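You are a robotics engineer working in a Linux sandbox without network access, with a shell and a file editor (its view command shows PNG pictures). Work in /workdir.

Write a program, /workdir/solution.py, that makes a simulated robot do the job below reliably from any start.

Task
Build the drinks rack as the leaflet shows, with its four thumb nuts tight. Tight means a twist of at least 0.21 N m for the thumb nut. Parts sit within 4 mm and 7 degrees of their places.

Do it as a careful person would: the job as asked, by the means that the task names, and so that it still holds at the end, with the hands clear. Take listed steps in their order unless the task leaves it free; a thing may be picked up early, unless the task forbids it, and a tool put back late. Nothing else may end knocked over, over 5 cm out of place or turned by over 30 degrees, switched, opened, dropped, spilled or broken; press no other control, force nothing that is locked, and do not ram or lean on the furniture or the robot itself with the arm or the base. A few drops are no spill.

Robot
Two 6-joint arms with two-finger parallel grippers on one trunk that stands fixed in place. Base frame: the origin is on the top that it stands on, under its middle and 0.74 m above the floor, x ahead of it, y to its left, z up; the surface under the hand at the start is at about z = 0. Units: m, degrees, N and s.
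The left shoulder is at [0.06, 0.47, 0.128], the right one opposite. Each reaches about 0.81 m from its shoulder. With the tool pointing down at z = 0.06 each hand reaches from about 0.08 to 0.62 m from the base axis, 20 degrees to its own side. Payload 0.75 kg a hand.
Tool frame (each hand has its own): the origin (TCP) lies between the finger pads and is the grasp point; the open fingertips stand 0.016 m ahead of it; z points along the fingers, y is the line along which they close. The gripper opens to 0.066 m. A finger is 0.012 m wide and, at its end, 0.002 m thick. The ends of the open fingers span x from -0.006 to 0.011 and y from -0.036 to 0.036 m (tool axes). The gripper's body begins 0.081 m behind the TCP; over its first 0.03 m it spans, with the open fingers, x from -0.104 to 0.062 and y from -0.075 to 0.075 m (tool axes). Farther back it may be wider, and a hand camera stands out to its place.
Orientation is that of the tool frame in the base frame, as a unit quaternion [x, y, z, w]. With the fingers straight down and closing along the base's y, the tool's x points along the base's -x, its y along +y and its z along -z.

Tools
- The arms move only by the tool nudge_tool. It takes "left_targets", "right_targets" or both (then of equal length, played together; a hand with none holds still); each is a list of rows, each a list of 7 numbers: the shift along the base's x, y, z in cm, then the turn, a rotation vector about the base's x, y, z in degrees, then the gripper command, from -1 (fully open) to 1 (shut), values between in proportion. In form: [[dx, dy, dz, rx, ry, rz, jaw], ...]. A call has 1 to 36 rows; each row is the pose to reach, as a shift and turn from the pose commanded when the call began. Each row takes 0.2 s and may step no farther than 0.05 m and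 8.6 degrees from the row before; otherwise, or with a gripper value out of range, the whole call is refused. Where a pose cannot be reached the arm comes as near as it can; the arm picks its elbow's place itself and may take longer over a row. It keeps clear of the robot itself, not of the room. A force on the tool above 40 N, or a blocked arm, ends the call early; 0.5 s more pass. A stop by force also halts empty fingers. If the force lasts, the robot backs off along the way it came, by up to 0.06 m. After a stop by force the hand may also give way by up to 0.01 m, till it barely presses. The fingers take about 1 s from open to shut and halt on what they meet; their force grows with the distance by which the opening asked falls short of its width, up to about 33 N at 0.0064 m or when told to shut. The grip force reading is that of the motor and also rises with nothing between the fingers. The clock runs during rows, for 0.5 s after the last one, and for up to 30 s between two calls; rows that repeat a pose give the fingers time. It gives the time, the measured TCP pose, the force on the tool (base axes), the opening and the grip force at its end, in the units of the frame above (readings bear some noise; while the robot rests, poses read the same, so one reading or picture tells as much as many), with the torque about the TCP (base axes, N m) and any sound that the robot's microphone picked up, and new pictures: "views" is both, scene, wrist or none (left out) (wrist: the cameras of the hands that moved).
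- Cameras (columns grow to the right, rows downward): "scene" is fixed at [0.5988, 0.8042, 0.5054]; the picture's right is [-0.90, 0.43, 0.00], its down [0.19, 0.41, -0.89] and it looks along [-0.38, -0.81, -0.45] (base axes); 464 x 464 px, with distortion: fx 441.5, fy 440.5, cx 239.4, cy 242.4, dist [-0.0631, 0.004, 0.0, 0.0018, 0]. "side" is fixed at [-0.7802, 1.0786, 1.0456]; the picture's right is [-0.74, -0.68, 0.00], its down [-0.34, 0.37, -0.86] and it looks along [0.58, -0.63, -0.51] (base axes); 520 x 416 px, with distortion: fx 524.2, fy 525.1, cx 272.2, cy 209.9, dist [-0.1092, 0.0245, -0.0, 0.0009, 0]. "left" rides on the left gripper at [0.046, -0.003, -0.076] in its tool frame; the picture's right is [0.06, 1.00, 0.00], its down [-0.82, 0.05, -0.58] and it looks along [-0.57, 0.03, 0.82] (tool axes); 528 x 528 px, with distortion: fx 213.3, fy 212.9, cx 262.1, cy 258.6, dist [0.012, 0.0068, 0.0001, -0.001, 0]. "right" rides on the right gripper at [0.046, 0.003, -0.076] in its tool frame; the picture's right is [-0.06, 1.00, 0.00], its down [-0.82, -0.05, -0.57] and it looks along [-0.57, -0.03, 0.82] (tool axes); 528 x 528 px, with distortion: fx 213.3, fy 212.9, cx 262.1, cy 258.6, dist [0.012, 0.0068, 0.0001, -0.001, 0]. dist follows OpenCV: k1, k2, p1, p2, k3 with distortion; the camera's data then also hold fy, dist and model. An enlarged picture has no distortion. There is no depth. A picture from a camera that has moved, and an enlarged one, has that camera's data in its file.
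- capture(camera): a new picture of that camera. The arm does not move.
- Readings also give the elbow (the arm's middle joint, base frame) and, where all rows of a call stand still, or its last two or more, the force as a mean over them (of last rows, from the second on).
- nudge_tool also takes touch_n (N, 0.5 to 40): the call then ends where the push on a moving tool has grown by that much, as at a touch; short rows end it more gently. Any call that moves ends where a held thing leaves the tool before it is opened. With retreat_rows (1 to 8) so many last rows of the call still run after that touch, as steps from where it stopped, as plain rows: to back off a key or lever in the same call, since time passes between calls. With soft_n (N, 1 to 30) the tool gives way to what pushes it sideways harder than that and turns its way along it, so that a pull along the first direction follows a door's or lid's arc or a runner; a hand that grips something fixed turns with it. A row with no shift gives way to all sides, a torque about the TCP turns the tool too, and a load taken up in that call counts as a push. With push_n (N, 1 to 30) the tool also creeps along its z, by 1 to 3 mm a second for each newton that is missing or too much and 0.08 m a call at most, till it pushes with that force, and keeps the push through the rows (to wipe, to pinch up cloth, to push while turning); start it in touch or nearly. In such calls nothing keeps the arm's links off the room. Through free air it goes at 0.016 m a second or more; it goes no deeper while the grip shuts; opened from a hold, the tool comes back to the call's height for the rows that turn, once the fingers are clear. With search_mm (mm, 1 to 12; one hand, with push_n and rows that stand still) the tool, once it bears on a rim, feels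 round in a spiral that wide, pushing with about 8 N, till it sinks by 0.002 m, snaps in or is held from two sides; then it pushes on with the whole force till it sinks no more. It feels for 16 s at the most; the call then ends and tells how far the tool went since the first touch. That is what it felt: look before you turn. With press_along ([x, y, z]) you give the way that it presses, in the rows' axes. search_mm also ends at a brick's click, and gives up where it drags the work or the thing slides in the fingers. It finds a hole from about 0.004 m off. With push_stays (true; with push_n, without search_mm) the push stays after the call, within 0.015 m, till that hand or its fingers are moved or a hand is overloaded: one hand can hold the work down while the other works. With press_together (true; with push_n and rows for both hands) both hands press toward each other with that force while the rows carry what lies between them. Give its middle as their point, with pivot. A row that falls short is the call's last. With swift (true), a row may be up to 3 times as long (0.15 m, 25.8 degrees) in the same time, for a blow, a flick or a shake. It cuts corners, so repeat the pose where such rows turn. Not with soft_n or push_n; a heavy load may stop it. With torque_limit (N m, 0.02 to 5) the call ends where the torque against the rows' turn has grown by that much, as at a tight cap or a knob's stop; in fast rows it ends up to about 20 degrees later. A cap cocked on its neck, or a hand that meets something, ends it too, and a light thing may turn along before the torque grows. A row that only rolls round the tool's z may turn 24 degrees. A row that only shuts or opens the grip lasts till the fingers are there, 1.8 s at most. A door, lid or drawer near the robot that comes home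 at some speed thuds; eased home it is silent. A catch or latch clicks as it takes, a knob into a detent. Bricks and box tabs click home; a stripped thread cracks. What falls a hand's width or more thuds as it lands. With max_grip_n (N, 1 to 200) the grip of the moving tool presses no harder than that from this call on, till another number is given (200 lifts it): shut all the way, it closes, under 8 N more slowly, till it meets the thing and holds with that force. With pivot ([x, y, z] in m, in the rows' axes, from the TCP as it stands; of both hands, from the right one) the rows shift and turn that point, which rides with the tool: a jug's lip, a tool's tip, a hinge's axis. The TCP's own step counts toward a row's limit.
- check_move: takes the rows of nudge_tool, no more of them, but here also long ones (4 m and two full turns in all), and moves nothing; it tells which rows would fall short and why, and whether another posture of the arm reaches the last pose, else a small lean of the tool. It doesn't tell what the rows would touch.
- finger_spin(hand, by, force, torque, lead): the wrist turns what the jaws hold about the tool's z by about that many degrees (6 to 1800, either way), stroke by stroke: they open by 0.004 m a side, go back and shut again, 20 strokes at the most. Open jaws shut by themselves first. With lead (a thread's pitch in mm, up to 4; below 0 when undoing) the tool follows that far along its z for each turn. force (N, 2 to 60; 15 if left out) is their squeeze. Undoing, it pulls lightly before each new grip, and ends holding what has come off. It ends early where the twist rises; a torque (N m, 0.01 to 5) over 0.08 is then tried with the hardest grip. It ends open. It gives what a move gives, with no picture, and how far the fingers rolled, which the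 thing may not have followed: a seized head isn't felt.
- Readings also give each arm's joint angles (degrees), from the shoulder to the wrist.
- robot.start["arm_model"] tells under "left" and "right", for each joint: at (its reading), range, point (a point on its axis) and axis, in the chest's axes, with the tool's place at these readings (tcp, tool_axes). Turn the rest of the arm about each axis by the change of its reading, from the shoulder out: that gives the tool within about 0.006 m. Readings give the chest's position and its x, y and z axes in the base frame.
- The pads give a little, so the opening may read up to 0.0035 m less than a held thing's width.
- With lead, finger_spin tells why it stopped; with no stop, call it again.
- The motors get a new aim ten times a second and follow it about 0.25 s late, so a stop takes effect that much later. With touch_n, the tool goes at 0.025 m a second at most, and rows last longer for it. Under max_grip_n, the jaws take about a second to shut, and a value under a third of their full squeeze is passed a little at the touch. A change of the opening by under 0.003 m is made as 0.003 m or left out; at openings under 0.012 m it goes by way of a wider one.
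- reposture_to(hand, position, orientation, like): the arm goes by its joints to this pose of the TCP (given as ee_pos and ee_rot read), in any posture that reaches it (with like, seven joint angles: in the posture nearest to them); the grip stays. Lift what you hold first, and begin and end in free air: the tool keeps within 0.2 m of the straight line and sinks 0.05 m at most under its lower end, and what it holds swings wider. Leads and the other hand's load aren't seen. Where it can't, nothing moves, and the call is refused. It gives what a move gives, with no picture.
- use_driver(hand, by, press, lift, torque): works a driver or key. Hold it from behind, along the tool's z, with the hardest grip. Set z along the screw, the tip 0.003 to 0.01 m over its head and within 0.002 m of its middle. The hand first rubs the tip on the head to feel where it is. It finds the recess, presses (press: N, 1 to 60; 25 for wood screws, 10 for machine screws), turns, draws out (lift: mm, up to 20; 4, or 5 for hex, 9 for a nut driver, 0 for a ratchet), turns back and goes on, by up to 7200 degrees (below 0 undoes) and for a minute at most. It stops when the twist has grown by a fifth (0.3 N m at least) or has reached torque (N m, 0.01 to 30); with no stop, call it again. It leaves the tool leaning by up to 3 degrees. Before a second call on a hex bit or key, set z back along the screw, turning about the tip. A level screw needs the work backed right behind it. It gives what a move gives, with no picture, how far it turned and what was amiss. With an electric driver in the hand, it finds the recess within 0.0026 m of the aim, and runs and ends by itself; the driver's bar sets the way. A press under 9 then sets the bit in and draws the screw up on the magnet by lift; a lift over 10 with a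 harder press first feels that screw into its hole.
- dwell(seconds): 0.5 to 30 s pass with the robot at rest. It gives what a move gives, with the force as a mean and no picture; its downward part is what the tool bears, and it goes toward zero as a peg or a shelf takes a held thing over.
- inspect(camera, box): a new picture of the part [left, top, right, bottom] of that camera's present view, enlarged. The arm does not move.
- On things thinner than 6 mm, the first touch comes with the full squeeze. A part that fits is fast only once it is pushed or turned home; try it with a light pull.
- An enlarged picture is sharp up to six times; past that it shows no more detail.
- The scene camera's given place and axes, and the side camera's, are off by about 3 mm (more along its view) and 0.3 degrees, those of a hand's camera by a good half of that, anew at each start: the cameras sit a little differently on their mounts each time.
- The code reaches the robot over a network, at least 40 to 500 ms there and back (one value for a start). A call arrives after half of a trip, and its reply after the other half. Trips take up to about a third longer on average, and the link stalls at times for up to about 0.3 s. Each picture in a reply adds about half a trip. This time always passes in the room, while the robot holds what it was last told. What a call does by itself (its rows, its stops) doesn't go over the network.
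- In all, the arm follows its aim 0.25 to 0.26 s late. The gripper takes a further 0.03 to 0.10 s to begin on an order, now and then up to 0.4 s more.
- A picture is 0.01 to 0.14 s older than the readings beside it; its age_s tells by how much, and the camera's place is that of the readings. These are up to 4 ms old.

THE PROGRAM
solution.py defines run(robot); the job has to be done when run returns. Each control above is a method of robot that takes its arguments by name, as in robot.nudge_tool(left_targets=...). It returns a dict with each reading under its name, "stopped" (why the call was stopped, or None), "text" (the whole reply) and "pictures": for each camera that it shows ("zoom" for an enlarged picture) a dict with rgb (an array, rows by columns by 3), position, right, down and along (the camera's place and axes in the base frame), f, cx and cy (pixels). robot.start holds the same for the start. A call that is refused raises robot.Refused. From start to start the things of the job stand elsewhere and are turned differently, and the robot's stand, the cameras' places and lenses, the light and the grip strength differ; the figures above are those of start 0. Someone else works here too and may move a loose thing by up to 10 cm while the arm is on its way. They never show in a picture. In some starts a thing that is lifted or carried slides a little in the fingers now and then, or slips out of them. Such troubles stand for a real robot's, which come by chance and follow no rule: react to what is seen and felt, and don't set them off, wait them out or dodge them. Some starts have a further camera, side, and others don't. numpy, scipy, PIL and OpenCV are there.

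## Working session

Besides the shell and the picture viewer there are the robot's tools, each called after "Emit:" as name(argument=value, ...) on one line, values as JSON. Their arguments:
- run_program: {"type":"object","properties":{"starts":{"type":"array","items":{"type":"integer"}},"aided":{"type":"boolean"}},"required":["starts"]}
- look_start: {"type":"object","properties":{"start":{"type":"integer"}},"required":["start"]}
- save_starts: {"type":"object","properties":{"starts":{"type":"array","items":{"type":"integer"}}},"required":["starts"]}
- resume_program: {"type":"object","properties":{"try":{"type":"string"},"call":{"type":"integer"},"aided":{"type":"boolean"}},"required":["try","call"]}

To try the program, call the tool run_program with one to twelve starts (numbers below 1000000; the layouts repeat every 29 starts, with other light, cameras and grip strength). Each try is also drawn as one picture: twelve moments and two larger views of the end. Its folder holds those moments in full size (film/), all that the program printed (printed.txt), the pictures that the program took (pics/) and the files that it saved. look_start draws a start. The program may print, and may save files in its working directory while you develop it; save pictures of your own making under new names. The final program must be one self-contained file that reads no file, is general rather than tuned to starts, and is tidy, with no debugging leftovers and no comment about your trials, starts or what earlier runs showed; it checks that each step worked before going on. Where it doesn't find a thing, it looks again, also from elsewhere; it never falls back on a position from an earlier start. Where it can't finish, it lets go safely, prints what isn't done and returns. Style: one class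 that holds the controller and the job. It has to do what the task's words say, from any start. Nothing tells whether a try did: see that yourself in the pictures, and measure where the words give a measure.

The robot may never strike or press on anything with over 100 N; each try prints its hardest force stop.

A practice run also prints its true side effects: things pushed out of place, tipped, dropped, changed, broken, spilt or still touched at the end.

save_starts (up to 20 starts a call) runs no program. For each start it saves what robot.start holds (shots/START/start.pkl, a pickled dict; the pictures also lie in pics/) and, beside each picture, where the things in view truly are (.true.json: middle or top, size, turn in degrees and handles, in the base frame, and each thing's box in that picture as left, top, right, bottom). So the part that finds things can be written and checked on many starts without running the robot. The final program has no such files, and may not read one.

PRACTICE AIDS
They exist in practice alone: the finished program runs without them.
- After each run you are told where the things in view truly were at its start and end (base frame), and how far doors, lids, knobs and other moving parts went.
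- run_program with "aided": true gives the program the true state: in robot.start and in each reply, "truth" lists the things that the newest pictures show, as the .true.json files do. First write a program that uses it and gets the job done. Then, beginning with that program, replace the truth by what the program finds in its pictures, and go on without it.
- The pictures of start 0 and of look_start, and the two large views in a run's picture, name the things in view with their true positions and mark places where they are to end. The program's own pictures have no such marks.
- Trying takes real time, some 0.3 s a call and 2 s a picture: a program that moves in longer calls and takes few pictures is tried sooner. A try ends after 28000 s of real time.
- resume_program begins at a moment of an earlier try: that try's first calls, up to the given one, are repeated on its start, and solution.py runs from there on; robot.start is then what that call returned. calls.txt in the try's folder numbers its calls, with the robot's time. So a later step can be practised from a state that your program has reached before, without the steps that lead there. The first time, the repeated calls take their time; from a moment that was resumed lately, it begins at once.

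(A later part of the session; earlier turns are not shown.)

```bash
cd /workdir/dev; cat sight.py core.py
```

```text
from shapes import *

# ---------------------------------------------------------------- matching shapes to pictures
# A scene is a list of (shape, pose in the camera's frame).

POINT_GAP = 6
CONTRAST = np.array([[1 / 3, 1 / 3, 1 / 3], [1.2, -1.2, 0], [.7, .7, -1.4]], np.float32).T


def project(view, points):
    return points[..., :2] / points[..., 2:] * view.f + view.centre


def rays(view, pixels):
    pixels = np.asarray(pixels, float)
    return np.concatenate([(pixels - view.centre) / view.f, np.ones(pixels.shape[:-1] + (1,))], -1)


def cast(scene, directions, up):
    """Depth, shaded colour and scene index of what each ray meets first."""
    count = len(directions)
    depth, colour, who = np.full(count, np.inf), np.full((count, 3), np.nan), np.full(count, -1)
    for k, (form, T) in enumerate(scene):
        eye, way = -T[:3, 3] @ T[:3, :3], directions @ T[:3, :3] + 1e-9
        a, b = (form.low - 1e-4 - eye) / way, (form.high + 1e-4 - eye) / way
        near, far = np.minimum(a, b).max(1), np.maximum(a, b).min(1)
        i = np.flatnonzero((near < far) & (far > 0) & (near < depth))
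        if not len(i):
            continue
        slope = (way[i] @ form.planes[:, :3].T).astype(np.float32)
        slope[slope == 0] = 1e-12
        reach = (form.planes[:, 3] - form.planes[:, :3] @ eye).astype(np.float32) / slope
        entry = np.where(slope < 0, reach, -np.inf)
        near = np.maximum.reduceat(entry, form.first, 1)
        far = np.minimum.reduceat(np.where(slope < 0, np.inf, reach), form.first, 1)
        near[(near > far) | (near <= 0)] = np.inf
        hit = near.min(1) < depth[i]
        face = np.where(form.owner == near[hit].argmin(1)[:, None], entry[hit], -np.inf).argmax(1)
        light = .6 + .4 * np.clip(form.planes[face, :3] @ (up @ T[:3, :3]), 0, 1)
        depth[i[hit]], colour[i[hit]], who[i[hit]] = near[hit].min(1), form.colours[face] * light[:, None], k
    return depth, colour, who


def outline(view, scene, which, most=1600):
    """Points on the edges of the shapes `which` that should show, with the contrast expected across each."""
    found = []
    for k in which:
        form, T = scene[k]
        front = (form.planes[:, :3] @ (-T[:3, 3] @ T[:3, :3]) > form.planes[:, 3])[form.faces]
        normals = form.planes[form.faces, :3] @ T[:3, :3].T
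        bend = (normals[:, 0] * normals[:, 1]).sum(1)
        shown = front.any(1) & (~front.all(1) | (bend < .85))
        ends, crease, corner = apply(T, form.edges[shown]), front.all(1)[shown], normals[shown].sum(1)
        run = ends[:, 1] - ends[:, 0]
        outward = unit(np.where(crease[:, None], corner, np.cross(ends[:, 0], run)))
        outward *= np.sign((outward * corner).sum(1))[:, None]
        inset = form.rounding[shown, None] * (outward - corner / (1 + bend[shown, None]))
        count = np.linalg.norm(run, axis=1) * view.f / np.maximum(ends[:, :, 2].mean(1), .05) / POINT_GAP
        count = np.clip(count, 1, 150).astype(int)
        j = np.repeat(np.arange(len(ends)), count)
        share = (np.arange(count.sum()) - np.repeat(np.cumsum(count) - count, count) + .5) / count[j]
        found.append(np.c_[ends[j, 0] + share[:, None] * run[j], run[j], inset[j], crease[j], np.full(len(j), k)])
    found = np.concatenate(found)
    found = found[found[:, 2] > .02]
    pixels = project(view, found[:, :3])
    inside = np.flatnonzero(((pixels > 3) & (pixels < view.size - 4)).all(1))
    inside = inside[np.linspace(0, len(inside) - 1, min(len(inside), most)).astype(int)]
    points, run, inset, crease, owner = np.split(found[inside], [3, 6, 9, 10], 1)
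    pixels = pixels[inside]
    across = unit((project(view, points + 1e-3 * run) - pixels)[:, ::-1] * [-1, 1])
    depth, colour, who = cast(scene, rays(view, np.r_[pixels - 1.5 * across, pixels + 1.5 * across, pixels]), view.up)
    before, after, _ = np.log(colour.reshape(3, -1, 3) + 8)
    change = (after - before) @ CONTRAST
    strength = np.linalg.norm(change, axis=1)
    keep = ((depth.reshape(3, -1)[2] > points[:, 2] - 5e-4) & (strength > .15)
            & (who.reshape(3, -1)[:2] == owner[:, 0]).any(0))
    points = (points + inset)[keep]
    return Record(points=points, pixels=project(view, points), across=across[keep], change=unit(change[keep]),
                  strength=np.maximum(strength[keep], .25), crease=crease[keep, 0] > 0)


def edge_peaks(view, edge, reach):
    """Offsets and weights of the matching colour steps across each outline point."""
    steps = np.arange(-reach - 3, reach + 4)
    along, profile = edge.across[:, ::-1] * [1, -1], 0
    for k in range(-2, 3):
        at = ((edge.pixels + k * along)[:, None] + steps[:, None] * edge.across[:, None]).astype(np.float32)
        profile = profile + cv2.remap(view.image, at[..., 0], at[..., 1], cv2.INTER_LINEAR,
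                                      borderMode=cv2.BORDER_REPLICATE)
    rise = 2 * (profile[:, 3:-1] - profile[:, 1:-3]) / (profile[:, 4:] + profile[:, :-4])
    rise = np.einsum('psc,pc->ps', rise, edge.change @ CONTRAST.T)
    rise = np.maximum(rise, -rise * np.where(edge.crease, .7, .25)[:, None])
    a, b, c = rise[:, :-2], rise[:, 1:-1], rise[:, 2:]
    offset = steps[3:-3] + np.clip(.5 * (a - c) / np.minimum(a - 2 * b + c, -1e-6), -.5, .5)
    return offset, np.where((b >= a) & (b > c) & (b > .05), np.minimum(b / (.4 * edge.strength[:, None]), 1), 0)


def slide(view, edge, centre, doubt):
    """The likeliest pixels of the outline: each of a few bendings that doubt allows is slid over the picture."""
    root = np.linalg.cholesky(doubt)
    motion = image_motion(view, edge.points, centre) @ root
    shift = motion.mean(0)
    reach = float(np.clip(3 * np.linalg.norm(shift, axis=1).max(), 6, 110))
    stride = max(1, round(reach / 18))
    _, sizes, modes = np.linalg.svd((motion - shift).reshape(-1, 6) / np.sqrt(len(motion)), full_matrices=False)
    counts = np.minimum((sizes[:2] / max(stride, 1.5)).astype(int), (3, 2))
    image = np.log(cv2.GaussianBlur(view.image, (0, 0), .7 * stride + .3)[::stride, ::stride]) @ CONTRAST
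    reach = int(reach / stride)
    pad = reach + 40
    slopes = np.pad(np.dstack([cv2.Sobel(image, -1, 1, 0, scale=.25), cv2.Sobel(image, -1, 0, 1, scale=.25)]),
                    ((pad, pad), (pad, pad), (0, 0)))
    some = np.linspace(0, len(edge.pixels) - 1, min(len(edge.pixels), 150)).astype(int)
    weights = (np.c_[edge.change * edge.across[:, :1], edge.change * edge.across[:, 1:]]
               / (.25 * edge.strength[:, None]))[some].astype(np.float32)
    against = np.where(edge.crease[some], .6, -.3).astype(np.float32)
    moves = stride * np.dstack(np.meshgrid(*[np.arange(-reach, reach + 1)] * 2))
    spread = np.linalg.inv(shift @ shift.T + 9 * np.eye(2))
    places = []
    for amounts in product(*[np.arange(-n, n + 1) * 2.6 / (n + .5) for n in counts]):
        pixels = project(view, apply(twist(root @ (amounts @ modes[:2]), centre), edge.points))
        cells = np.clip(np.round(pixels[some] / stride).astype(int) + pad, reach, len(slopes) - reach - 1)
        score = np.array([slopes[y - reach:y + reach + 1, x - reach:x + reach + 1] @ w
                          for (x, y), w in zip(cells, weights)]).clip(-1, 1)
        score = np.where(score > 0, score, -score * against[:, None, None]).mean(0)
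        score -= .012 * (((moves @ spread) * moves).sum(2) + np.dot(amounts, amounts))
        best = np.unravel_index(score.argmax(), score.shape)
        places.append((score[best], pixels + moves[best]))
    return [pixels for _, pixels in sorted(places, key=lambda place: -place[0])[:4]]


def image_motion(view, points, centre):
    """How the pixels of points change with a twist about centre."""
    J = np.zeros((len(points), 2, 3))
    J[:, 0, 0] = J[:, 1, 1] = 1
    J[:, :, 2] = -points[:, :2] / points[:, 2:]
    J *= view.f / points[:, 2, None, None]
    return np.concatenate([J, np.cross((points - centre)[:, None], J)], 2)


def match(view, scene, which, centre, doubt):
    """The twist about centre, of covariance doubt, that lays the shapes `which` on the picture.

    Also gives the information that the picture holds on it, and the share of the outline that was found."""
    prior, first = np.linalg.inv(doubt), outline(view, scene, which)
    best = Record(step=np.zeros(6), information=0 * prior, score=0., count=len(first.points), edge=first)
    if best.count < 12:
        return best
    J = image_motion(view, first.points, centre)
    reach = 3 * np.sqrt(np.einsum('pia,ab,pib->pi', J, doubt, J).mean(0).max())
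    for goal in slide(view, first, centre, doubt) + [None] if reach > 8 else [None]:
        M, edge = np.eye(4), first
        for _ in range(3 * (goal is not None)):
            points = apply(M, first.points)
            J = image_motion(view, points, centre).reshape(-1, 6)
            pull = J.T @ (goal - project(view, points)).ravel() / len(points) - prior @ untwist(M, centre)
            M = twist(np.linalg.solve(J.T @ J / len(points) + prior, pull), centre) @ M
        for stage, widths in enumerate(((6, 4, 2.5) if reach > 8 else (4, 2.5), (2, 1.3, .8))):
            if stage or goal is not None:
                edge = outline(view, [(form, M @ T if k in which else T) for k, (form, T) in enumerate(scene)], which)
            if len(edge.points) < 12:
                break
            rest, each = apply(inverse(M), edge.points), np.arange(len(edge.points))
            offset, quality = edge_peaks(view, edge, int(3 * widths[0]) + 1)
            for width in np.repeat(widths, 3):
                points = apply(M, rest)
                miss = offset - ((project(view, points) - edge.pixels) * edge.across).sum(1)[:, None]
                weight = quality / (1 + (miss / width) ** 2 / 2) ** 2
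                miss, weight = miss[each, weight.argmax(1)], weight.max(1)
                J = (image_motion(view, points, centre) * edge.across[:, :, None]).sum(1)
                scaled = weight / (max(width, 1) ** 2 * max(1, len(weight) / 100))
                information = J.T @ (scaled[:, None] * J)
                pull = J.T @ (scaled * miss) - prior @ untwist(M, centre)
                M = twist(np.linalg.solve(information + prior, pull), centre) @ M
        else:
            edge.found = (np.abs(miss) < max(1.2, .35 * MM * view.f / points[:, 2].mean())) & (weight > .1)
            edge.at = project(view, apply(M, rest))
            if edge.found.mean() > best.score:
                best = Record(step=untwist(M, centre), information=information, score=edge.found.mean(),
                              count=len(miss), edge=edge)
            if best.score > .8:
                break
    return best
from sight import *

# ---------------------------------------------------------------- the arms' figures

JOINT_LOW = np.array([-150, -60, -69, -140, 14, -168]) * DEG
JOINT_HIGH = np.array([150, 66, 80, 140, 122, 168]) * DEG
STIFFNESS = np.array([43, 265, 227, 10.4, 37, 10.4])
FULL_OPEN = .066
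# What is estimated for each arm: joint offsets, the stand's place, the camera's mount, and
# joint offsets that hold only near the present posture.
OFFSET, STAND, MOUNT, LOCAL = slice(0, 6), slice(6, 12), slice(12, 18), slice(18, 24)
ARM_DOUBT = np.r_[np.array([1, 1, 1, 2.5, 2.5, 2.5]) * DEG, [5 * MM, 4 * MM, 2 * MM], [.35 * DEG] * 3,
                  [2 * MM] * 3, [.2 * DEG] * 3, np.array([.04, .04, .05, .12, .12, .12]) * DEG]
# A joint trails its command by: bias + direction * (friction + rubbing * |torque|) + give * torque.
TRAIL = np.array([[0, .26, 0, 0], [0, .15, .08, 0], [0, .35, 0, 0], [0, .13, 0, 0], [0, .1, 0, 0], [0, .28, 0, 0]]) * DEG
TRAIL_DOUBT = np.array([[.1, .1, 0, 0], [.6, .12, .03, .15], [.5, .1, 0, .1], [.3, .06, 0, 1], [.3, .06, 0, .6],
                        [.1, .1, 0, 0]]) * DEG


def doubts(across, height, tilt, yaw):
    """Standard deviations of a pose, given in mm and degrees."""
    return np.array([across * MM, across * MM, height * MM, tilt * DEG, tilt * DEG, yaw * DEG])


def carry_over(T, centre):
    """Turns a small twist in the frame T into a twist about centre in the outer frame."""
    R, A = T[:3, :3], np.zeros((6, 6))
    A[:3, :3] = A[3:, 3:] = R
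    A[:3, 3:] = np.cross(R.T, centre - T[:3, 3]).T
    return A


class Core:
    def wake_up(self, robot):
        self.robot = robot
        self.everything = []
        self.doubt = np.zeros((0, 0))
        self.left, self.right = self.arms = [self.new_arm(name) for name in ('left', 'right')]
        self.take_readings(robot.start)
        for arm in self.arms:
            picture = robot.start['pictures'][arm.name]
            arm.mount = inverse(pose(arm.shoulder) @ links(arm.q)[6]) @ self.camera_pose(picture)
            arm.lens = Record(f=picture['f'], centre=np.array([picture['cx'], picture['cy']]),
                              size=len(picture['rgb']))
            arm.seen_at = arm.q

    def log(self, *a):
        pass

    # ------------------------------------------------------------ what is believed

    def new_states(self, deviations):
        start = len(self.doubt)
        self.doubt = np.pad(self.doubt, (0, len(deviations)))
        self.doubt[start:, start:] = np.diag(deviations ** 2)
        return np.arange(start, len(self.doubt))

    def new_arm(self, name):
        start = self.robot.start
        shoulder = np.add(start['chest position'], start['arm_model'][name]['point'][1])
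        return Record(name=name, kind='arm', shoulder=shoulder, errors=np.zeros(len(ARM_DOUBT)), aim=None,
                      states=self.new_states(ARM_DOUBT), opening=FULL_OPEN, lost=True, light=0., trail=TRAIL.copy(),
                      trail_doubt=np.array([np.diag(row ** 2) for row in TRAIL_DOUBT]))

    def new_thing(self, kind, T=None, deviations=np.zeros(6), parent=None):
        thing = Record(kind=kind, shape=SHAPES[kind], states=self.new_states(np.zeros(6)), parent=None, T=None, last=None)
        self.everything.append(thing)
        if T is not None:
            self.believe(thing, T, deviations, parent)
        return thing

    @property
    def things(self):
        """The things whose place is known."""
        return [thing for thing in self.everything if self.known(thing)]

    def known(self, thing):
        return thing is None or thing.kind == 'arm' or thing.T is not None and self.known(thing.parent)

    def believe(self, thing, T, deviations, parent=None, frame=None):
        """Sets a thing at T in its parent, forgetting what was known of its pose."""
        thing.T, thing.parent = T, parent
        self.doubt[thing.states] = self.doubt[:, thing.states] = 0
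        self.loosen(thing, deviations, frame)

    def loosen(self, thing, deviations, frame=None):
        """Adds to the doubt on a thing's pose; the deviations hold in frame (the parent's axes at the thing)."""
        A = carry_over(inverse(thing.T) @ (pose(thing.T[:3, 3]) if frame is None else frame), np.zeros(3))
        self.doubt[np.ix_(thing.states, thing.states)] += A * deviations ** 2 @ A.T

    def lose(self, thing):
        thing.last, thing.T, thing.parent = self.where(thing)[:3, 3], None, None

    def held(self, arm):
        return next((thing for thing in self.things if thing.parent is arm), None)

    @staticmethod
    def holds(arm):
        return max(arm.grip.width - 4.5 * MM, MM) < arm.width < arm.grip.width + 3 * MM

    def where(self, thing):
        if thing is None:
            return np.eye(4)
        return self.frames(thing, thing.q)[6] if thing.kind == 'arm' else self.where(thing.parent) @ thing.T

    def family(self, thing):
        """The thing with all that stands on it, or an arm with what it holds."""
        return [thing] + [t for child in self.things if child.parent is thing for t in self.family(child)]

    def stand(self, arm):
        return pose(arm.shoulder) @ twist(arm.errors[STAND])

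    def frames(self, arm, q):
        """Where the links and the tool truly are when the joints read q."""
        return self.stand(arm) @ np.array(links(q + arm.errors[OFFSET] + arm.errors[LOCAL]))

    def posture(self, arm, T, margin=0.):
        """The joint readings that truly bring the tool to T, or None if it is out of reach."""
        q = joints_for(inverse(self.stand(arm)) @ T)
        if q is not None:
            q = q - arm.errors[OFFSET] - arm.errors[LOCAL]
            if (q > JOINT_LOW + margin).all() and (q < JOINT_HIGH - margin).all():
                return q
        return None

    def sensitivity(self, thing, centre):
        """How a thing or a tool moves (a twist about centre) with each of the estimated figures."""
        J = np.zeros((6, len(self.doubt)))
        while thing is not None and thing.kind != 'arm':
            J[:, thing.states] = carry_over(self.where(thing), centre)
            thing = thing.parent
        if thing is not None:
            joints = np.array([carry_over(T, centre)[:, 3 + axis]
                               for T, axis in zip(self.frames(thing, thing.q), JOINT_AXES)]).T
            J[:, thing.states[OFFSET]] = J[:, thing.states[LOCAL]] = joints
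            J[:, thing.states[STAND]] = carry_over(self.stand(thing), centre)
        return J

    # ------------------------------------------------------------ seeing

    @staticmethod
    def camera_pose(picture):
        U, _, V = np.linalg.svd(np.c_[picture['right'], picture['down'], picture['along']])
        return pose(picture['position'], U @ V)

    def camera(self, arm, tool=None):
        return (self.where(arm) if tool is None else tool) @ arm.mount @ twist(arm.errors[MOUNT])

    def photograph(self, arm, points=None, border=.012):
        """A picture of the hand's camera, enlarged to show the given points."""
        size = arm.lens.size
        box = [0, 0, size, size]
        if points is not None:
            points = apply(inverse(self.camera(arm)), points)
            points[:, 2] = np.maximum(points[:, 2], .02)
            pixels, extra = project(arm.lens, points), arm.lens.f * border / points[:, 2:]
            low, high = np.clip((pixels - extra).min(0), 0, size), np.clip((pixels + extra).max(0), 0, size)
            side = int(np.clip((high - low).max(), size / 4, size))
            corner = np.clip((low + high - side) / 2, 0, size - side).astype(int)
            box = [*corner.tolist(), *(corner + side).tolist()]
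        picture = self.robot.inspect(camera=arm.name, box=box)['pictures']['zoom']
        q = joints_for(pose(-arm.shoulder) @ self.camera_pose(picture) @ inverse(arm.mount))
        arm.q = arm.q if q is None else q
        for each in self.arms:
            self.fade(each)
        view = Record(arm=arm, f=picture['f'], centre=np.array([picture['cx'], picture['cy']]),
                      size=np.array(picture['rgb'].shape[1::-1]), up=self.camera(arm)[2, :3],
                      image=cv2.GaussianBlur(picture['rgb'].astype(np.float32), (0, 0), .6) + 8)
        self.log('picture', view, picture)
        return view

    def fade(self, arm):
        """Forgets the local joint offsets as far as the arm has moved since the last picture."""
        keep, local = np.exp(-np.abs(arm.q - arm.seen_at).sum() / .5), arm.states[LOCAL]
        arm.seen_at = arm.q
        arm.errors[LOCAL] *= keep
        self.doubt[local] *= keep
        self.doubt[:, local] *= keep
        self.doubt[local, local] += (1 - keep ** 2) * ARM_DOUBT[LOCAL] ** 2

    def other(self, arm):
        return self.right if arm is self.left else self.left

    def scene(self, arm, tool=None):
        """All known shapes in the frame of this hand's camera, the things first."""
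        other, tool = self.other(arm), self.where(arm) if tool is None else tool
        shapes = [(thing.shape, self.where(thing)) for thing in self.things]
        shapes += [(SHAPES['table'], np.eye(4)), (SHAPES['hand'], self.where(other))]
        shapes += [(FINGERS[side], T @ pose((0, side * hand.width / 2, 0)))
                   for hand, T in ((arm, tool), (other, self.where(other))) for side in (-1, 1)]
        to_camera = inverse(self.camera(arm, tool))
        return [(form, to_camera @ T) for form, T in shapes]

    def compare(self, view, thing):
        """Matches a thing, with what stands on it, to the picture."""
        arm, camera = view.arm, self.camera(view.arm)
        centre = apply(self.where(thing), (thing.shape.low + thing.shape.high) / 2)
        J = self.sensitivity(thing, centre) - self.sensitivity(arm, centre)
        J[:, arm.states[MOUNT]] -= carry_over(camera, centre)
        J = carry_over(pose(axes=camera[:3, :3].T), np.zeros(3)) @ J
        doubt = J @ self.doubt @ J.T + np.diag(doubts(.15, .25, .08, .08) ** 2)
        group = self.family(thing)
        which = [k for k, t in enumerate(self.things) if any(t is member for member in group)]
        fit = match(view, self.scene(arm), which, apply(inverse(camera), centre), doubt)
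        fit.J, fit.doubt, fit.T = J, doubt, thing.T
        fit.surprise = np.sqrt(fit.step @ np.linalg.solve(doubt, fit.step))
        return fit

    def accept(self, fit):
        """Corrects all beliefs by a match."""
        prior = np.linalg.inv(fit.doubt)
        gain = self.doubt @ fit.J.T @ prior
        self.doubt -= gain @ (fit.doubt - np.linalg.inv(fit.information + prior)) @ gain.T
        self.doubt = (self.doubt + self.doubt.T) / 2
        change = gain @ fit.step
        for arm in self.arms:
            arm.errors += change[arm.states]
        for thing in self.things:
            thing.T = thing.T @ twist(change[thing.states])

    def measure(self, view, thing, guesses=(), least=.6, count=12):
        """Looks for a thing where it is believed to be, and at the guesses. True if the picture shows it."""
        believed, best = thing.T, None
        for thing.T in (believed, *guesses):
            fit = self.compare(view, thing)
            fit.good = fit.score > least and fit.count >= count and fit.surprise < 6
            self.log('measure', view, thing, fit)
            if fit.good and (best is None or fit.score > best.score + .02):
                best = fit
        thing.T = believed if best is None else best.T
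        if best is not None:
            self.accept(best)
        return best is not None

    # ------------------------------------------------------------ moving

    def take_readings(self, reply):
        for arm in self.arms:
            axes = Rotation.from_quat(reply[arm.name + '_ee_rot']).as_matrix()
            q = joints_for(pose(np.array(reply[arm.name + '_ee_pos']) - arm.shoulder, axes))
            arm.q = arm.q if q is None else q
            arm.width = reply[arm.name + '_gripper_width']
            arm.squeeze = reply[arm.name + '_finger_force']
        self.reply = reply

    def reposture(self, arm, q):
        """Goes to q by an absolute command, after which the commanded pose is known again."""
        T = pose(arm.shoulder) @ links(q)[6]
        mirror = -1 if arm is self.left else 1
        like = np.array([mirror * q[0], q[1], 0, q[2] + np.pi / 2, mirror * q[3], q[4], mirror * q[5]]) / DEG
        self.take_readings(self.robot.reposture_to(
            hand=arm.name, position=T[:3, 3].tolist(), orientation=Rotation.from_matrix(T[:3, :3]).as_quat().tolist(),
            like=like.tolist()))
        arm.aim, arm.lost = q, False

    @staticmethod
    def trail_terms(q, direction):
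        torque = gravity(q)
        return np.c_[np.ones(6), direction, direction * np.abs(torque), torque - [0, 3, 3.8, 0, 0, 0]]

    def resting_aim(self, arm):
        """The command that holds the arm where it is."""
        return arm.q + (arm.trail * self.trail_terms(arm.q, np.zeros(6))).sum(1)

    def play(self, arm, aims, **options):
        """Sends the commanded postures as rows. False if the arm was stopped on its way."""
        if arm.aim is None:
            arm.aim, arm.lost = self.resting_aim(arm), True
        rows, last = [], arm.aim
        for aim in aims:
            count, widest = 1, 8 * DEG if (aim - last)[:5].any() else 22 * DEG
            while True:
                poses = [links(last + (aim - last) * k / count)[6] for k in range(count + 1)]
                steps = np.array([np.r_[(b - a)[:3, 3], turn_of(b @ inverse(a))] for a, b in zip(poses, poses[1:])])
                size = max(np.linalg.norm(steps[:, :3], axis=1).max() / .045,
                           np.linalg.norm(steps[:, 3:], axis=1).max() / widest)
                if size < 1:
                    break
                count = int(count * size) + 1
            rows += [last + (aim - last) * (k + 1) / count for k in range(count)]
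            last = aim
        while rows:
            origin, targets = links(arm.aim)[6], []
            for q in rows[:36]:
                T = links(q)[6]
                rotation = turn_of(T @ inverse(origin)) / DEG
                if np.linalg.norm(rotation) > 160:
                    break
                targets.append([*(100 * (T - origin)[:3, 3]).tolist(), *rotation.tolist(),
                                1 - 2 * arm.opening / FULL_OPEN])
            reply = self.robot.nudge_tool(**{arm.name + '_targets': targets}, views='none', **options)
            self.take_readings(reply)
            arm.aim, rows = rows[len(targets) - 1], rows[len(targets):]
            self.log('reply', arm, reply)
            arm.stop = reply['stopped'] or ('out of reach' if 'out of reach' in reply['text'] else '')
            if arm.stop:
                arm.aim = None
                self.take_readings(self.robot.dwell(seconds=1))
            thing = self.held(arm)
            if thing is not None and not self.holds(arm):
                self.lose(thing)
                raise RuntimeError(f'the {thing.kind} slipped out of the fingers')
            if arm.stop:
                return False
        return True

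    def follow(self, arm, path, push=None, free=True, **options):
        """Moves through the postures of path, leading each joint by what it is expected to trail.

        With push, the tool presses with that force at the end."""
        start, last, aims, direction = arm.q, arm.q, [], np.zeros(6)
        for q in path:
            direction = np.clip(direction + (q - last) / (.04 * DEG), -1, 1)
            terms, last = self.trail_terms(q, direction), q
            aims.append(q + (arm.trail * terms).sum(1))
        if push is not None:
            lead = jacobian(last)[:3].T @ push / STIFFNESS
            aims += [aims[-1] + lead * share for share in (.5, 1, 1)]
        if not self.play(arm, aims, **options):
            return False
        if free and push is None:
            self.log('trail', arm, last, direction)
            for j in np.flatnonzero(np.abs(direction) == 1):
                doubt = arm.trail_doubt[j]
                doubt[0, 0] += (.04 * DEG) ** 2 + (.25 * DEG) ** 2 * min(np.abs(last - start).sum(), 1)
                gain = doubt @ terms[j] / (terms[j] @ doubt @ terms[j] + (.1 * DEG) ** 2)
                arm.trail[j] += gain * np.clip(last[j] - arm.q[j], -3 * DEG, 3 * DEG)
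                doubt -= np.outer(gain, terms[j] @ doubt)
        return True
```

```bash
cd /workdir/dev; cat plan.py search.py
```

```text
from core import *

# ---------------------------------------------------------------- room taken up by an arm

def finger_points():
    """Points on one shut finger (on the side of +y), in the tool's frame."""
    points = []
    for z in np.linspace(16, -80, 13):
        low, high, inner, outer = (np.interp(-z, (-16, 40, 61, 82), row) for row in
                                   ((-2, -16, -21, -22), (10, 21, 28, 22), (0, 5, 5, 5), (2.5, 24, 28, 29)))
        points += [(x, y, z) for x in np.linspace(low, high, 2 if z > -8 else 4) for y in (inner, outer)]
    return np.array(points) * MM


FINGER_POINTS = finger_points()
# Balls (x, y, z, radius) round the gripper's body, in the tool's frame, and round the arm's links.
BODY_BALLS = np.array([(x, y, -95, 18) for x in (-12, 12) for y in range(-63, 64, 18)]
                      + [(x, y, z, 21) for x, z in ((-96, -110), (-74, -118), (-50, -122)) for y in (-10, 10)]
                      + [(48, 0, -85, 17), (32, 0, -92, 15), (0, 0, -130, 38), (0, 0, -160, 42), (0, 0, -195, 52)]) * MM
FOREARM_BALLS = np.array([(x, 0, 0, 48 if x > 170 or x < 40 else 32) for x in range(0, 300, 35)]) * MM
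UPPER_BALLS = np.array([(0, 0, z, 42) for z in range(60, 301, 40)]) * MM

TAG_COLOURS = ('green', 'blue', 'purple', 'red', 'orange', 'yellow')
PAD = np.array([4, 0, 8]) * MM
# Ways to grip: the part's axis along which the fingers close, its width there, the point that
# goes between the pads (mm), and how much less the grip is liked.
GRIPS = dict(
    divider=[(1, 5, (0, 0, 32), 0), (1, 5, (22, 0, 32), 1), (1, 5, (-22, 0, 32), 1)],
    post=[(axis, 20, (0, 0, z), cost) for axis in (0, 1) for z, cost in ((135, .2), (110, 0), (85, .2))],
    sign=[(0, 5, (0, 0, 40), 0)],
    deck=[(1, 12, (2, y, FLOOR + 10), 0) for y in (43, -43)],
    **{colour: [(0, 12, (0, 0, 21), 0), (1, 36, (0, 0, 21), 1.)] for colour in TAG_COLOURS})
NUT_WIDTH = 28.3 * MM
TURNS = dict(post=4, sign=1, deck=1, nut=6)
DEPTH = dict(divider=.012, sign=.012, post=.028, deck=.016, nut=.007, **{colour: .008 for colour in TAG_COLOURS})


def grips_for(kind):
    """Tool poses in the part's frame."""
    if kind == 'nut':
        axes = [(pointing(yaw * DEG, tilt * DEG), tilt) for yaw in range(0, 360, 20) for tilt in (0, 20, 35)]
        return [Record(T=pose(.011 * UP - R @ PAD, R), width=NUT_WIDTH, cost=tilt / 30, tilt=tilt) for R, tilt in axes]
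    grips = []
    for axis, width, point, cost in GRIPS[kind]:
        for yaw in (0, 180):
            for tilt in range(-80, 81, 10):
                axes = pointing((yaw + 90 * (1 - axis)) * DEG, tilt * DEG)
                grips.append(Record(T=pose(np.array(point) * MM - axes @ PAD, axes), width=width * MM, tilt=tilt,
                                    cost=cost + (tilt / 40) ** 2 * (1 if tilt > 0 else 1.5)))
    return grips


def hull_points(form):
    """Points along the edges of a shape's boxes."""
    points = []
    for low, high in form.boxes:
        ticks = [np.linspace(a, b, int((b - a) / .02) + 2) for a, b in zip(low, high)]
        grid = np.stack(np.meshgrid(*ticks), -1).reshape(-1, 3)
        points.append(grid[((grid == low) | (grid == high)).sum(1) >= 2])
    return np.concatenate(points)


class Planner(Core):
    def furnish(self):
        for arm in self.arms:
            self.new_thing('pedestal', pose(arm.shoulder * [1, 1, 0]), np.zeros(6))
        self.new_thing('mast', pose(axes=spin(1, -15.5 * DEG)), np.zeros(6))
        self.random = np.random.default_rng(0)
        self.grips = {kind: grips_for(kind) for kind in DEPTH}

    def balls(self, arm, q, opening, load=None):
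        """Balls round the hand with its load, the forearm and the upper arm."""
        frames = self.frames(arm, q)
        finger = FINGER_POINTS + (0, opening / 2, 0)
        points = np.r_[finger, finger * [1, -1, 1], np.zeros((0, 3)) if load is None else load]
        hand = np.r_[np.c_[points, np.full(len(points), MM)], BODY_BALLS]
        return [np.c_[apply(frames[link], balls[:, :3]), balls[:, 3]]
                for link, balls in ((6, hand), (2, FOREARM_BALLS), (1, UPPER_BALLS))]

    def load(self, arm):
        thing = self.held(arm)
        return None if thing is None else apply(thing.T, hull_points(thing.shape))

    def obstacles(self, arm, ignore=(), both=True):
        """What this arm has to keep clear of: the boxes of all things and, with both, the other arm."""
        skipped = list(ignore) + self.family(arm) + ([] if both else self.family(self.other(arm)))
        shapes = [(SHAPES[kind], np.eye(4)) for kind in ('table', 'room')]
        shapes += [(thing.shape, self.where(thing)) for thing in self.things if not any(thing is t for t in skipped)]
        if self.base.T is None or self.tray.T is None:
            shapes.append((SHAPES['clutter'], np.eye(4)))
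        other = self.other(arm)
        return Record(centres=np.concatenate([apply(T, form.boxes.mean(1)) for form, T in shapes]),
                      axes=np.concatenate([np.tile(T[:3, :3], (len(form.boxes), 1, 1)) for form, T in shapes]),
                      halves=np.concatenate([(form.boxes[:, 1] - form.boxes[:, 0]) / 2 for form, _ in shapes]),
                      balls=np.concatenate(self.balls(other, other.q, other.width))[::1] if both else None)

    @staticmethod
    def gap(balls, room):
        """The least distance from the balls to the boxes, if it is under 5 cm."""
        middle = (balls[:, :3].min(0) + balls[:, :3].max(0)) / 2
        radius = (np.linalg.norm(balls[:, :3] - middle, axis=1) + balls[:, 3]).max()
        outside = np.abs(np.einsum('bi,bij->bj', middle - room.centres, room.axes)) - room.halves
        near = np.linalg.norm(np.maximum(outside, 0), axis=1) < radius + .05
        if not near.any():
            return .05
        outside = np.abs((balls[:, :3] - room.centres[near, None]) @ room.axes[near]) - room.halves[near, None]
        return min(.05, (np.sqrt((np.maximum(outside, 0) ** 2).sum(2).min(0)) - balls[:, 3]).min())

    def clearance(self, arm, q, room, opening, load=None):
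        hand, forearm, upper = self.balls(arm, q, opening, load)
        gap = min(self.gap(balls, room) for balls in (hand, forearm, upper[2:]))
        pairs = [(hand, upper)]
        if room.balls is not None:
            pairs.append((np.r_[hand[::3], hand[-len(BODY_BALLS):], forearm, upper], room.balls[::2]))
        for a, b in pairs:
            gap = min(gap, (cdist(a[:, :3], b[:, :3]) - a[:, 3:] - b[:, 3]).min() - .02)
        return gap

    # ------------------------------------------------------------ paths

    def line(self, arm, start, end, step=.01, margin=0.):
        """Postures that take the tool straight from start to end, or None."""
        motion = untwist(end @ inverse(start), start[:3, 3])
        count = int(max(np.linalg.norm(motion[:3]) / step, np.linalg.norm(motion[3:]) / (6 * DEG))) + 1
        path = [self.posture(arm, twist(motion * (k + 1) / count, start[:3, 3]) @ start, margin) for k in range(count)]
        if any(q is None for q in path) or np.abs(np.diff(path, axis=0)).max(initial=0) > 1:
            return None
        return path

    @staticmethod
    def between(a, b, step):
        """Postures on the straight way in joint space, about step metres apart."""
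        count = int(np.linalg.norm((b - a) * [.5, .5, .45, .25, .25, .18]) / step) + 1
        return [a + (b - a) * (k + 1) / count for k in range(count)]

    def route(self, arm, goal):
        """Corners of a clear way through joint space to the posture goal, or None."""
        room, load, opening = self.obstacles(arm), self.load(arm), max(arm.opening, arm.width)
        ends = [(q, self.clearance(arm, q, room, opening, load)) for q in (arm.q, goal)]

        def free(q):
            wanted = min([.022] + [gap - MM + .02 * np.abs(q - end).max() for end, gap in ends])
            return self.clearance(arm, q, room, opening, load) > wanted

        def joined(a, b):
            way = self.between(a, b, .015)
            return all(free(way[k]) for k in np.argsort([-(k & -k) for k in range(1, len(way) + 1)]))

        if joined(arm.q, goal):
            return [goal]
        trees = [[[arm.q]], [[goal]]]
        lifted = [self.posture(arm, raised(self.frames(arm, q)[6], height))
                  for height in (.05, .11, .18) for q in (arm.q, goal)]
        for k in range(250):
            side = k % 2
            if k < len(lifted):
                q = lifted[k]
            else:
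                q = arm.q + (goal - arm.q) * self.random.uniform(-.1, 1.1, 6)
                q += (self.random.normal(size=6) * [.15, .2, .2, .15, .15, .15] - [0, .2, .1, 0, 0, 0]) * (1 + k / 100)
                q = np.clip(q, JOINT_LOW, JOINT_HIGH)
            if q is None or not free(q):
                continue
            ways = [next((way for way in sorted(tree, key=lambda way: np.abs(way[-1] - q).sum())[:3]
                          if joined(way[-1], q)), None) for tree in trees]
            if ways[0] is not None and ways[1] is not None:
                return ways[0][1:] + [q] + ways[1][::-1]
            for tree, way in zip(trees, ways):
                if way is not None:
                    tree.append(way + [q])
        return None

    # ------------------------------------------------------------ choosing grips

    def eased(self, arm, T, most=25):
        """T, leaned away from the shoulder as far as it takes to reach it; None if that is more than most."""
        axis = unit(np.cross(T[:3, 3] - arm.shoulder, UP))
        for lean in range(0, most + 1):
            leaned = pose(T[:3, 3], turn(axis * lean * DEG) @ T[:3, :3])
            if self.posture(arm, leaned, 2 * DEG) is not None:
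                return leaned
        return None

    def strain(self, arm, T, kind):
        """How awkward it is to set a part in, or take it out, with the tool at T; infinite if the arm can't."""
        q = self.posture(arm, T, 3 * DEG)
        if q is None:
            return np.inf
        above = self.eased(arm, raised(T, DEPTH[kind] + .004), 4) if kind == 'nut' else raised(T, DEPTH[kind] + .03)
        higher = None if above is None else self.posture(arm, above, 2 * DEG)
        if higher is None or np.abs(q - higher).max() > 1:
            return np.inf
        q = q / DEG
        return ((q[3] / 70) ** 2 + (q[5] / 200) ** 2 + (max(0, 40 - q[4]) / 20) ** 2 + (max(0, -35 - q[2]) / 20) ** 2
                + (max(0, q[2] - 60) / 20) ** 2)

    def fits(self, arm, T, grip, room):
        """The widest of the usual openings with which the hand is clear at T and on its way out, or None."""
        poses = [self.eased(arm, P) for P in (T, raised(T, .04), T @ pose((0, 0, -.03)))]
        if all(P is not None for P in poses):
            for spare in (.018, .010):
                opening = min(grip.width + spare, FULL_OPEN)
                if all(self.clearance(arm, self.posture(arm, P), room, opening) > 0 for P in poses):
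                    return opening
        return None

    def options(self, thing, places):
        """The arms and grips that reach a thing at any of the places, the easiest first."""
        found = [Record(arm=arm, grip=grip, place=T, cost=grip.cost + self.strain(arm, T @ grip.T, thing.kind))
                 for grip in self.grips[thing.kind] for T in places if (T @ grip.T)[2, 2] < -.3 for arm in self.arms]
        return sorted((option for option in found if np.isfinite(option.cost)), key=lambda option: option.cost)

    def plan(self, thing, goals):
        """An arm, a grip and the pose to take the thing to: one of the goals, or else a halt on the way."""
        rooms = {arm.name: self.obstacles(arm, [thing], both=False) for arm in self.arms}
        checked = {}

        def clear(option, place):
            key = (id(option.arm), id(option.grip), place.tobytes())
            if key not in checked:
                checked[key] = self.fits(option.arm, place @ option.grip.T, option.grip, rooms[option.arm.name])
            return checked[key] is not None

        here = self.where(thing)
        takes, puts = self.options(thing, [here]), self.options(thing, goals)
        puts = [put for put in puts if thing.kind != 'nut' or put.grip.tilt == 0]
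        pairs = sorted(((take, put) for take in takes for put in puts if take.arm is put.arm and take.grip is put.grip),
                       key=lambda pair: pair[0].cost + pair[1].cost)
        best = next((Record(arm=put.arm, grip=put.grip, place=put.place, cost=take.cost + put.cost, halt=False)
                     for take, put in pairs if clear(take, here) and clear(put, put.place)), None)
        if best is not None and best.cost < 9:
            return best
        takes = list(islice((take for take in takes if clear(take, here)), 12))
        puts = list(islice((put for put in puts if clear(put, put.place)), 12))
        for halt in islice(self.halts(thing), 150 if takes and puts else 0):
            legs = []
            for choices in (takes, puts):
                ranked = sorted(((option.cost + self.strain(option.arm, halt @ option.grip.T, thing.kind), option)
                                 for option in choices), key=lambda entry: entry[0])
                legs.append([entry for entry in ranked if np.isfinite(entry[0])])
            if all(legs) and (best is None or 6 + legs[0][0][0] + legs[1][0][0] < best.cost - .2):
                legs = [next((entry for entry in leg if clear(entry[1], halt)), None) for leg in legs]
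                if all(legs) and (best is None or 6 + legs[0][0] + legs[1][0] < best.cost):
                    take = legs[0][1]
                    best = Record(arm=take.arm, grip=take.grip, place=halt, cost=6 + legs[0][0] + legs[1][0], halt=True)
        return best

    def halts(self, thing):
        """Free poses on the table where a thing can be stood up, those between the arms first."""
        if thing.kind in ('divider', 'sign'):
            return
        room, points = self.obstacles(self.left, [thing], both=False), hull_points(thing.shape)
        for field in ('centres', 'axes', 'halves'):
            setattr(room, field, getattr(room, field)[1:])
        spots = [(x, y, 0) for x in np.arange(.08, .5, .03) for y in np.arange(-.42, .43, .03)]
        for spot in sorted(spots, key=lambda spot: np.hypot(spot[0] - .15, 2 * spot[1])):
            for yaw in range(0, 360, 90 if thing.kind == 'nut' else 30):
                T = pose(spot, spin(2, yaw * DEG))
                if self.gap(np.c_[apply(T, points), np.zeros(len(points))], room) > .025:
                    yield T
from plan import *

# ---------------------------------------------------------------- finding things

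RESTS = dict(nut=(0,), divider=(1,), sign=(2,), post=(0, 1))
CELL = .004
FIELD = np.array([(-.07, -.58), (.68, .58)])
TINTED = list(COLOURS)[:12]


def tint(colours):
    return np.log(np.asarray(colours, np.float32) + 8) @ CONTRAST


def nearest_colour(tints):
    return np.argmin([(((tints - tint(COLOURS[name])) * np.float32([.2, 1, 1])) ** 2).sum(-1) for name in TINTED], 0)


def resting_poses(kind):
    """The ways in which a part can rest on a level surface, with its middle over the origin."""
    form = SHAPES[kind]
    middle, size = (form.low + form.high) / 2, form.high - form.low
    turns = [np.eye(3), spin(0, np.pi / 2), spin(1, np.pi / 2)]
    return [pose(np.abs(turns[k][2]) @ size / 2 * UP, turns[k]) @ pose(-middle) for k in RESTS.get(kind, (0, 1, 2))]


class Search(Planner):
    def sort_colours(self, view):
        """Names the colour of each pixel (an index into TINTED), with the light judged by the table."""
        tints = np.log(cv2.GaussianBlur(view.image, (0, 0), .7)) @ CONTRAST
        green = (tints[..., 1] < -.15) & (tints[..., 1] > -.6) & (tints[..., 2] > -.1)
        if view.f < 1.1 * view.arm.lens.f and green.sum() > 5000:
            view.arm.light = tint(COLOURS['table']) - np.median(tints[green], axis=0)
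        return nearest_colour(tints + view.arm.light)

    def plate_guesses(self, view, colours, kind):
        """Poses at which the outline of a large flat thing fits the colours, seen from above."""
        low, high = SHAPES[kind].boxes[0]
        x, y = np.meshgrid(*[np.arange(a - .1, b + .1, CELL) for a, b in FIELD.T])
        points = apply(inverse(self.camera(view.arm)), np.dstack([x, y, 0 * x + high[2]]))
        pixels = np.where(points[..., 2:] > .02, project(view, points), -9).astype(np.float32)
        body = TINTED.index('wood' if kind == 'tray' else 'plate')
        likeness = np.float32(colours == body) - np.float32(colours == TINTED.index('table'))
        above = cv2.remap(likeness, pixels[..., 0], pixels[..., 1], cv2.INTER_LINEAR)
        above[(x < FIELD[0, 0]) | (x > FIELD[1, 0]) | (y < FIELD[0, 1]) | (y > FIELD[1, 1])] = 0
        grid = np.dstack(np.meshgrid(*[np.arange(-55, 56) * CELL] * 2))
        yaws, scores = np.arange(0, 180, 4) * DEG, []
        for yaw in yaws:
            outside = (np.abs(grid @ spin(2, yaw)[:2, :2]) - (high - low)[:2] / 2).max(2)
            template = np.select([outside < -.03, outside < 0, outside < .02], [.4, 1, -1]).astype(np.float32)
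            scores.append(cv2.filter2D(above, -1, template, borderType=cv2.BORDER_CONSTANT) / np.abs(template).sum())
        turned, scores = np.argmax(scores, axis=0), np.max(scores, axis=0)
        for _ in range(2):
            best = np.unravel_index(scores.argmax(), scores.shape)
            if scores[best] < .4:
                return
            self.log('  peak', kind, scores[best], x[best], y[best], yaws[turned[best]] / DEG)
            scores[np.hypot(x - x[best], y - y[best]) < .15] = 0
            yield [pose((x[best], y[best], 0), spin(2, yaws[turned[best]] + half)) @ pose(-(low + high) * [.5, .5, 0])
                   for half in (0, np.pi)]

    def suppose(self, thing, view, T, deviations):
        """Sets a thing at T, where this view seems to show it, so that its error follows the camera's."""
        self.believe(thing, T, deviations)
        ray, J = T[:3, 3] - self.camera(view.arm)[:3, 3], self.sensitivity(view.arm, T[:3, 3])
        J[:2] -= np.outer(ray[:2] / ray[2], J[2])
        J[2:5] = 0
        follows = np.eye(len(self.doubt))
        follows[thing.states] += carry_over(pose(axes=T[:3, :3].T), np.zeros(3)) @ J
        self.doubt = follows @ self.doubt @ follows.T

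    def find_plates(self, view, colours):
        """Finds those of the base, the deck and the tray that are still unknown."""
        deviations = doubts(6, .1, .03, 2.5)
        for alike in ((self.base, self.deck), (self.tray,)):
            if all(thing.T is not None for thing in alike):
                continue
            for guesses in self.plate_guesses(view, colours, alike[0].kind):
                if any(t.T is not None and np.linalg.norm((self.where(t) - guesses[0])[:2, 3]) < .1 for t in alike):
                    continue
                fits = []
                for thing, T in product([thing for thing in alike if thing.T is None], guesses):
                    self.suppose(thing, view, T, deviations)
                    fits.append((self.compare(view, thing), thing))
                    fits[-1][0].good = True
                    self.log('measure', view, thing, fits[-1][0])
                    thing.T = None
                fits.sort(key=lambda entry: -entry[0].score)
                if fits and fits[0][0].count > 200 and fits[0][0].score > max(.62, fits[1][0].score + .08):
                    fit, thing = fits[0]
                    self.suppose(thing, view, fit.T, deviations)
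                    self.measure(view, thing)

    def expected(self, view):
        """For every third pixel, the colour (-1 if unsure) and the index of the thing that should show there."""
        grid = np.dstack(np.meshgrid(*[np.arange(1, n, 3) for n in view.size]))
        _, colour, who = cast(self.scene(view.arm), rays(view, grid.reshape(-1, 2)), view.up)
        names = np.where(np.isnan(colour[:, 0]), -1, nearest_colour(tint(colour)))
        return names.reshape(grid.shape[:2]), who.reshape(grid.shape[:2])

    def part_guesses(self, view, colours, expected, kind):
        """For each patch of a part's colour that nothing accounts for: the resting poses that cover it best."""
        form, camera = SHAPES[kind], self.camera(view.arm)
        name = TINTED.index(dict(post='plate', sign='card').get(kind, kind))
        blind = cv2.resize(np.uint8((expected == name) | (expected < 0)), tuple(view.size.tolist()),
                           interpolation=cv2.INTER_NEAREST) > 0
        likeness = np.where(blind, 0, np.where(colours == name, 1, -1)).astype(np.float32)
        mask = cv2.morphologyEx(np.uint8(likeness > 0), cv2.MORPH_OPEN, np.ones((3, 3)))
        _, _, stats, centres = cv2.connectedComponentsWithStats(mask)
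        eye, cell, found = camera[:3, 3], np.linalg.norm(form.high - form.low) / 40, []
        for ray, area in zip(rays(view, centres[1:]) @ camera[:3, :3].T, stats[1:, cv2.CC_STAT_AREA]):
            spot = eye - ray * (eye[2] - .01) / min(ray[2], -1e-3)
            if (unit(ray)[2] > -.55 or (spot[:2] < FIELD[0]).any() or (spot[:2] > FIELD[1]).any()
                    or area * (eye[2] / ray[2] / view.f) ** 2 < 1.5e-4):
                continue
            guesses = []
            for rest in resting_poses(kind):
                height = apply(rest, (form.low + form.high) / 2)[2]
                spot = eye + ray * (height - eye[2]) / ray[2]
                x, y = np.meshgrid(*[at + np.arange(-60, 61) * cell for at in spot[:2]])
                pixels = project(view, apply(inverse(camera), np.dstack([x, y, 0 * x + height]))).astype(np.float32)
                above = cv2.remap(likeness, pixels[..., 0], pixels[..., 1], cv2.INTER_LINEAR)
                turned = []
                for yaw in np.arange(0, 1 if kind == 'nut' else 180, 10) * DEG:
                    T = pose(spot * [1, 1, 0], spin(2, yaw)) @ rest
                    corners = apply(T, form.corners) - eye
                    corners = (eye + corners * (height - eye[2]) / corners[:, 2:] - spot)[:, :2] / cell + 45
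                    inside = cv2.fillConvexPoly(np.zeros((91, 91), np.float32),
                                                cv2.convexHull(np.int32(corners * 16)), 1, cv2.LINE_8, 4)
                    rim = cv2.dilate(inside, np.ones((7, 7))) - inside
                    score = cv2.matchTemplate(above, inside / inside.sum() - rim / (rim.sum() + 1), cv2.TM_CCORR) / 2
                    row, column = np.unravel_index(score.argmax(), score.shape)
                    turned.append((score.max(), pose(((column - 15) * cell, (row - 15) * cell, 0)) @ T))
                guesses += sorted(turned, key=lambda guess: -guess[0])[:2]
            guesses.sort(key=lambda guess: -guess[0])
            if guesses[0][0] > .35:
                found.append([guess for guess in guesses if guess[0] > guesses[0][0] - .15])
        return sorted(found, key=lambda guesses: -guesses[0][0])

    def in_the_open(self, thing):
        """Whether a thing's middle lies outside all other things."""
        room = self.obstacles(self.left, [thing], both=False)
        return self.gap(np.r_[self.corners(thing).mean(0), 0][None], room) > 0

    def corners(self, thing):
        return apply(self.where(thing), thing.shape.corners)

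    def find_part(self, arm, thing, T):
        """Takes an enlarged look at what may be the thing at T, and keeps the resting pose that matches best."""
        self.believe(thing, T, doubts(3, .3, .5, 5))
        shown = self.in_the_open(thing) and self.seen(arm, self.where(arm), thing) > .3
        corners, thing.T = self.corners(thing), None
        if not shown:
            return
        view = self.photograph(arm, corners, .025)
        fits = []
        for guesses in self.part_guesses(view, self.sort_colours(view), self.expected(view)[0], thing.kind)[:1]:
            for cover, T in guesses:
                self.suppose(thing, view, T, doubts(2, .3, .5, 6))
                fit = self.compare(view, thing)
                fit.good = fit.score > .62 and fit.count > 25 and cover > .45 and self.in_the_open(thing)
                self.log('measure', view, thing, fit)
                self.log('    cover', round(float(cover), 2), T[2, 2].round(), T[:3, 3] * 1000)
                fits += [(fit.score + cover + .08 * T[2, 2], T)] * int(fit.good)
        thing.T = None
        if fits:
            self.suppose(thing, view, max(fits, key=lambda entry: entry[0])[1], doubts(2, .3, .5, 6))
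            self.measure(view, thing)
            self.log('FOUND', thing.kind, thing.T[:3, 3] * 1000, thing.T[2, 2].round())
            self.log('check', thing)

    def seen(self, arm, tool, target):
        """The share of a thing, or of some points, that the hand's camera has in sight with the tool at this pose."""
        points = target if isinstance(target, np.ndarray) else apply(self.where(target), hull_points(target.shape))
        points = apply(inverse(self.camera(arm, tool)), points)
        pixels = project(arm.lens, points) / arm.lens.size
        shapes = [entry for entry, thing in zip_longest(self.scene(arm, tool), self.things) if thing is not target]
        depth = cast(shapes, points / points[:, 2:], UP)[0]
        framed = ((pixels > .02) & (pixels < (.98, .85))).all(1) & (points[:, 2] > .02)
        return np.mean(framed & (depth > points[:, 2] - .004))

    def look_round(self, arm):
        """Takes a wide picture, drops what has gone from its place and looks for all that is missing."""
        view = self.photograph(arm)
        plates = (self.base, self.deck, self.tray)
        for thing in plates:
            if thing.T is not None and thing.parent is None:
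                self.measure(view, thing, count=100)
        colours = self.sort_colours(view)
        if all(thing.T is not None for thing in (self.base, self.tray)):
            who, bare = self.expected(view)[1], colours[1::3, 1::3] == TINTED.index('table')
            for k, thing in enumerate(self.things):
                loose = thing.kind in DEPTH and thing.parent is None
                if loose and (who == k).sum() > 25 and bare[who == k].mean() > (.2 if thing is self.deck else .7):
                    self.log('GONE', thing.kind, bare[who == k].mean())
                    self.lose(thing)
        self.find_plates(view, colours)
        if any(thing.T is None for thing in plates):
            return
        if self.leaflet.T is None:
            self.find_leaflet(view)
        for kind in {thing.kind: 0 for thing in self.everything if thing.T is None and thing.kind in DEPTH}:
            for guesses in self.part_guesses(view, colours, self.expected(view)[0], kind)[:5]:
                for thing in [t for t in self.everything if t.T is None and t.kind == kind][:1]:
                    self.find_part(arm, thing, guesses[0][1])

    def find_leaflet(self, view):
        """The leaflet leans somewhere behind the base."""
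        guesses = [self.base.T @ pose((x, 0, 0), spin(1, 30 * DEG)) for x in np.arange(.125, .3, .03)]
        self.suppose(self.leaflet, view, guesses[2], doubts(8, .5, .5, 2))
        if not self.measure(view, self.leaflet, guesses[:2] + guesses[3:], least=.65, count=50):
            self.leaflet.T = None
```

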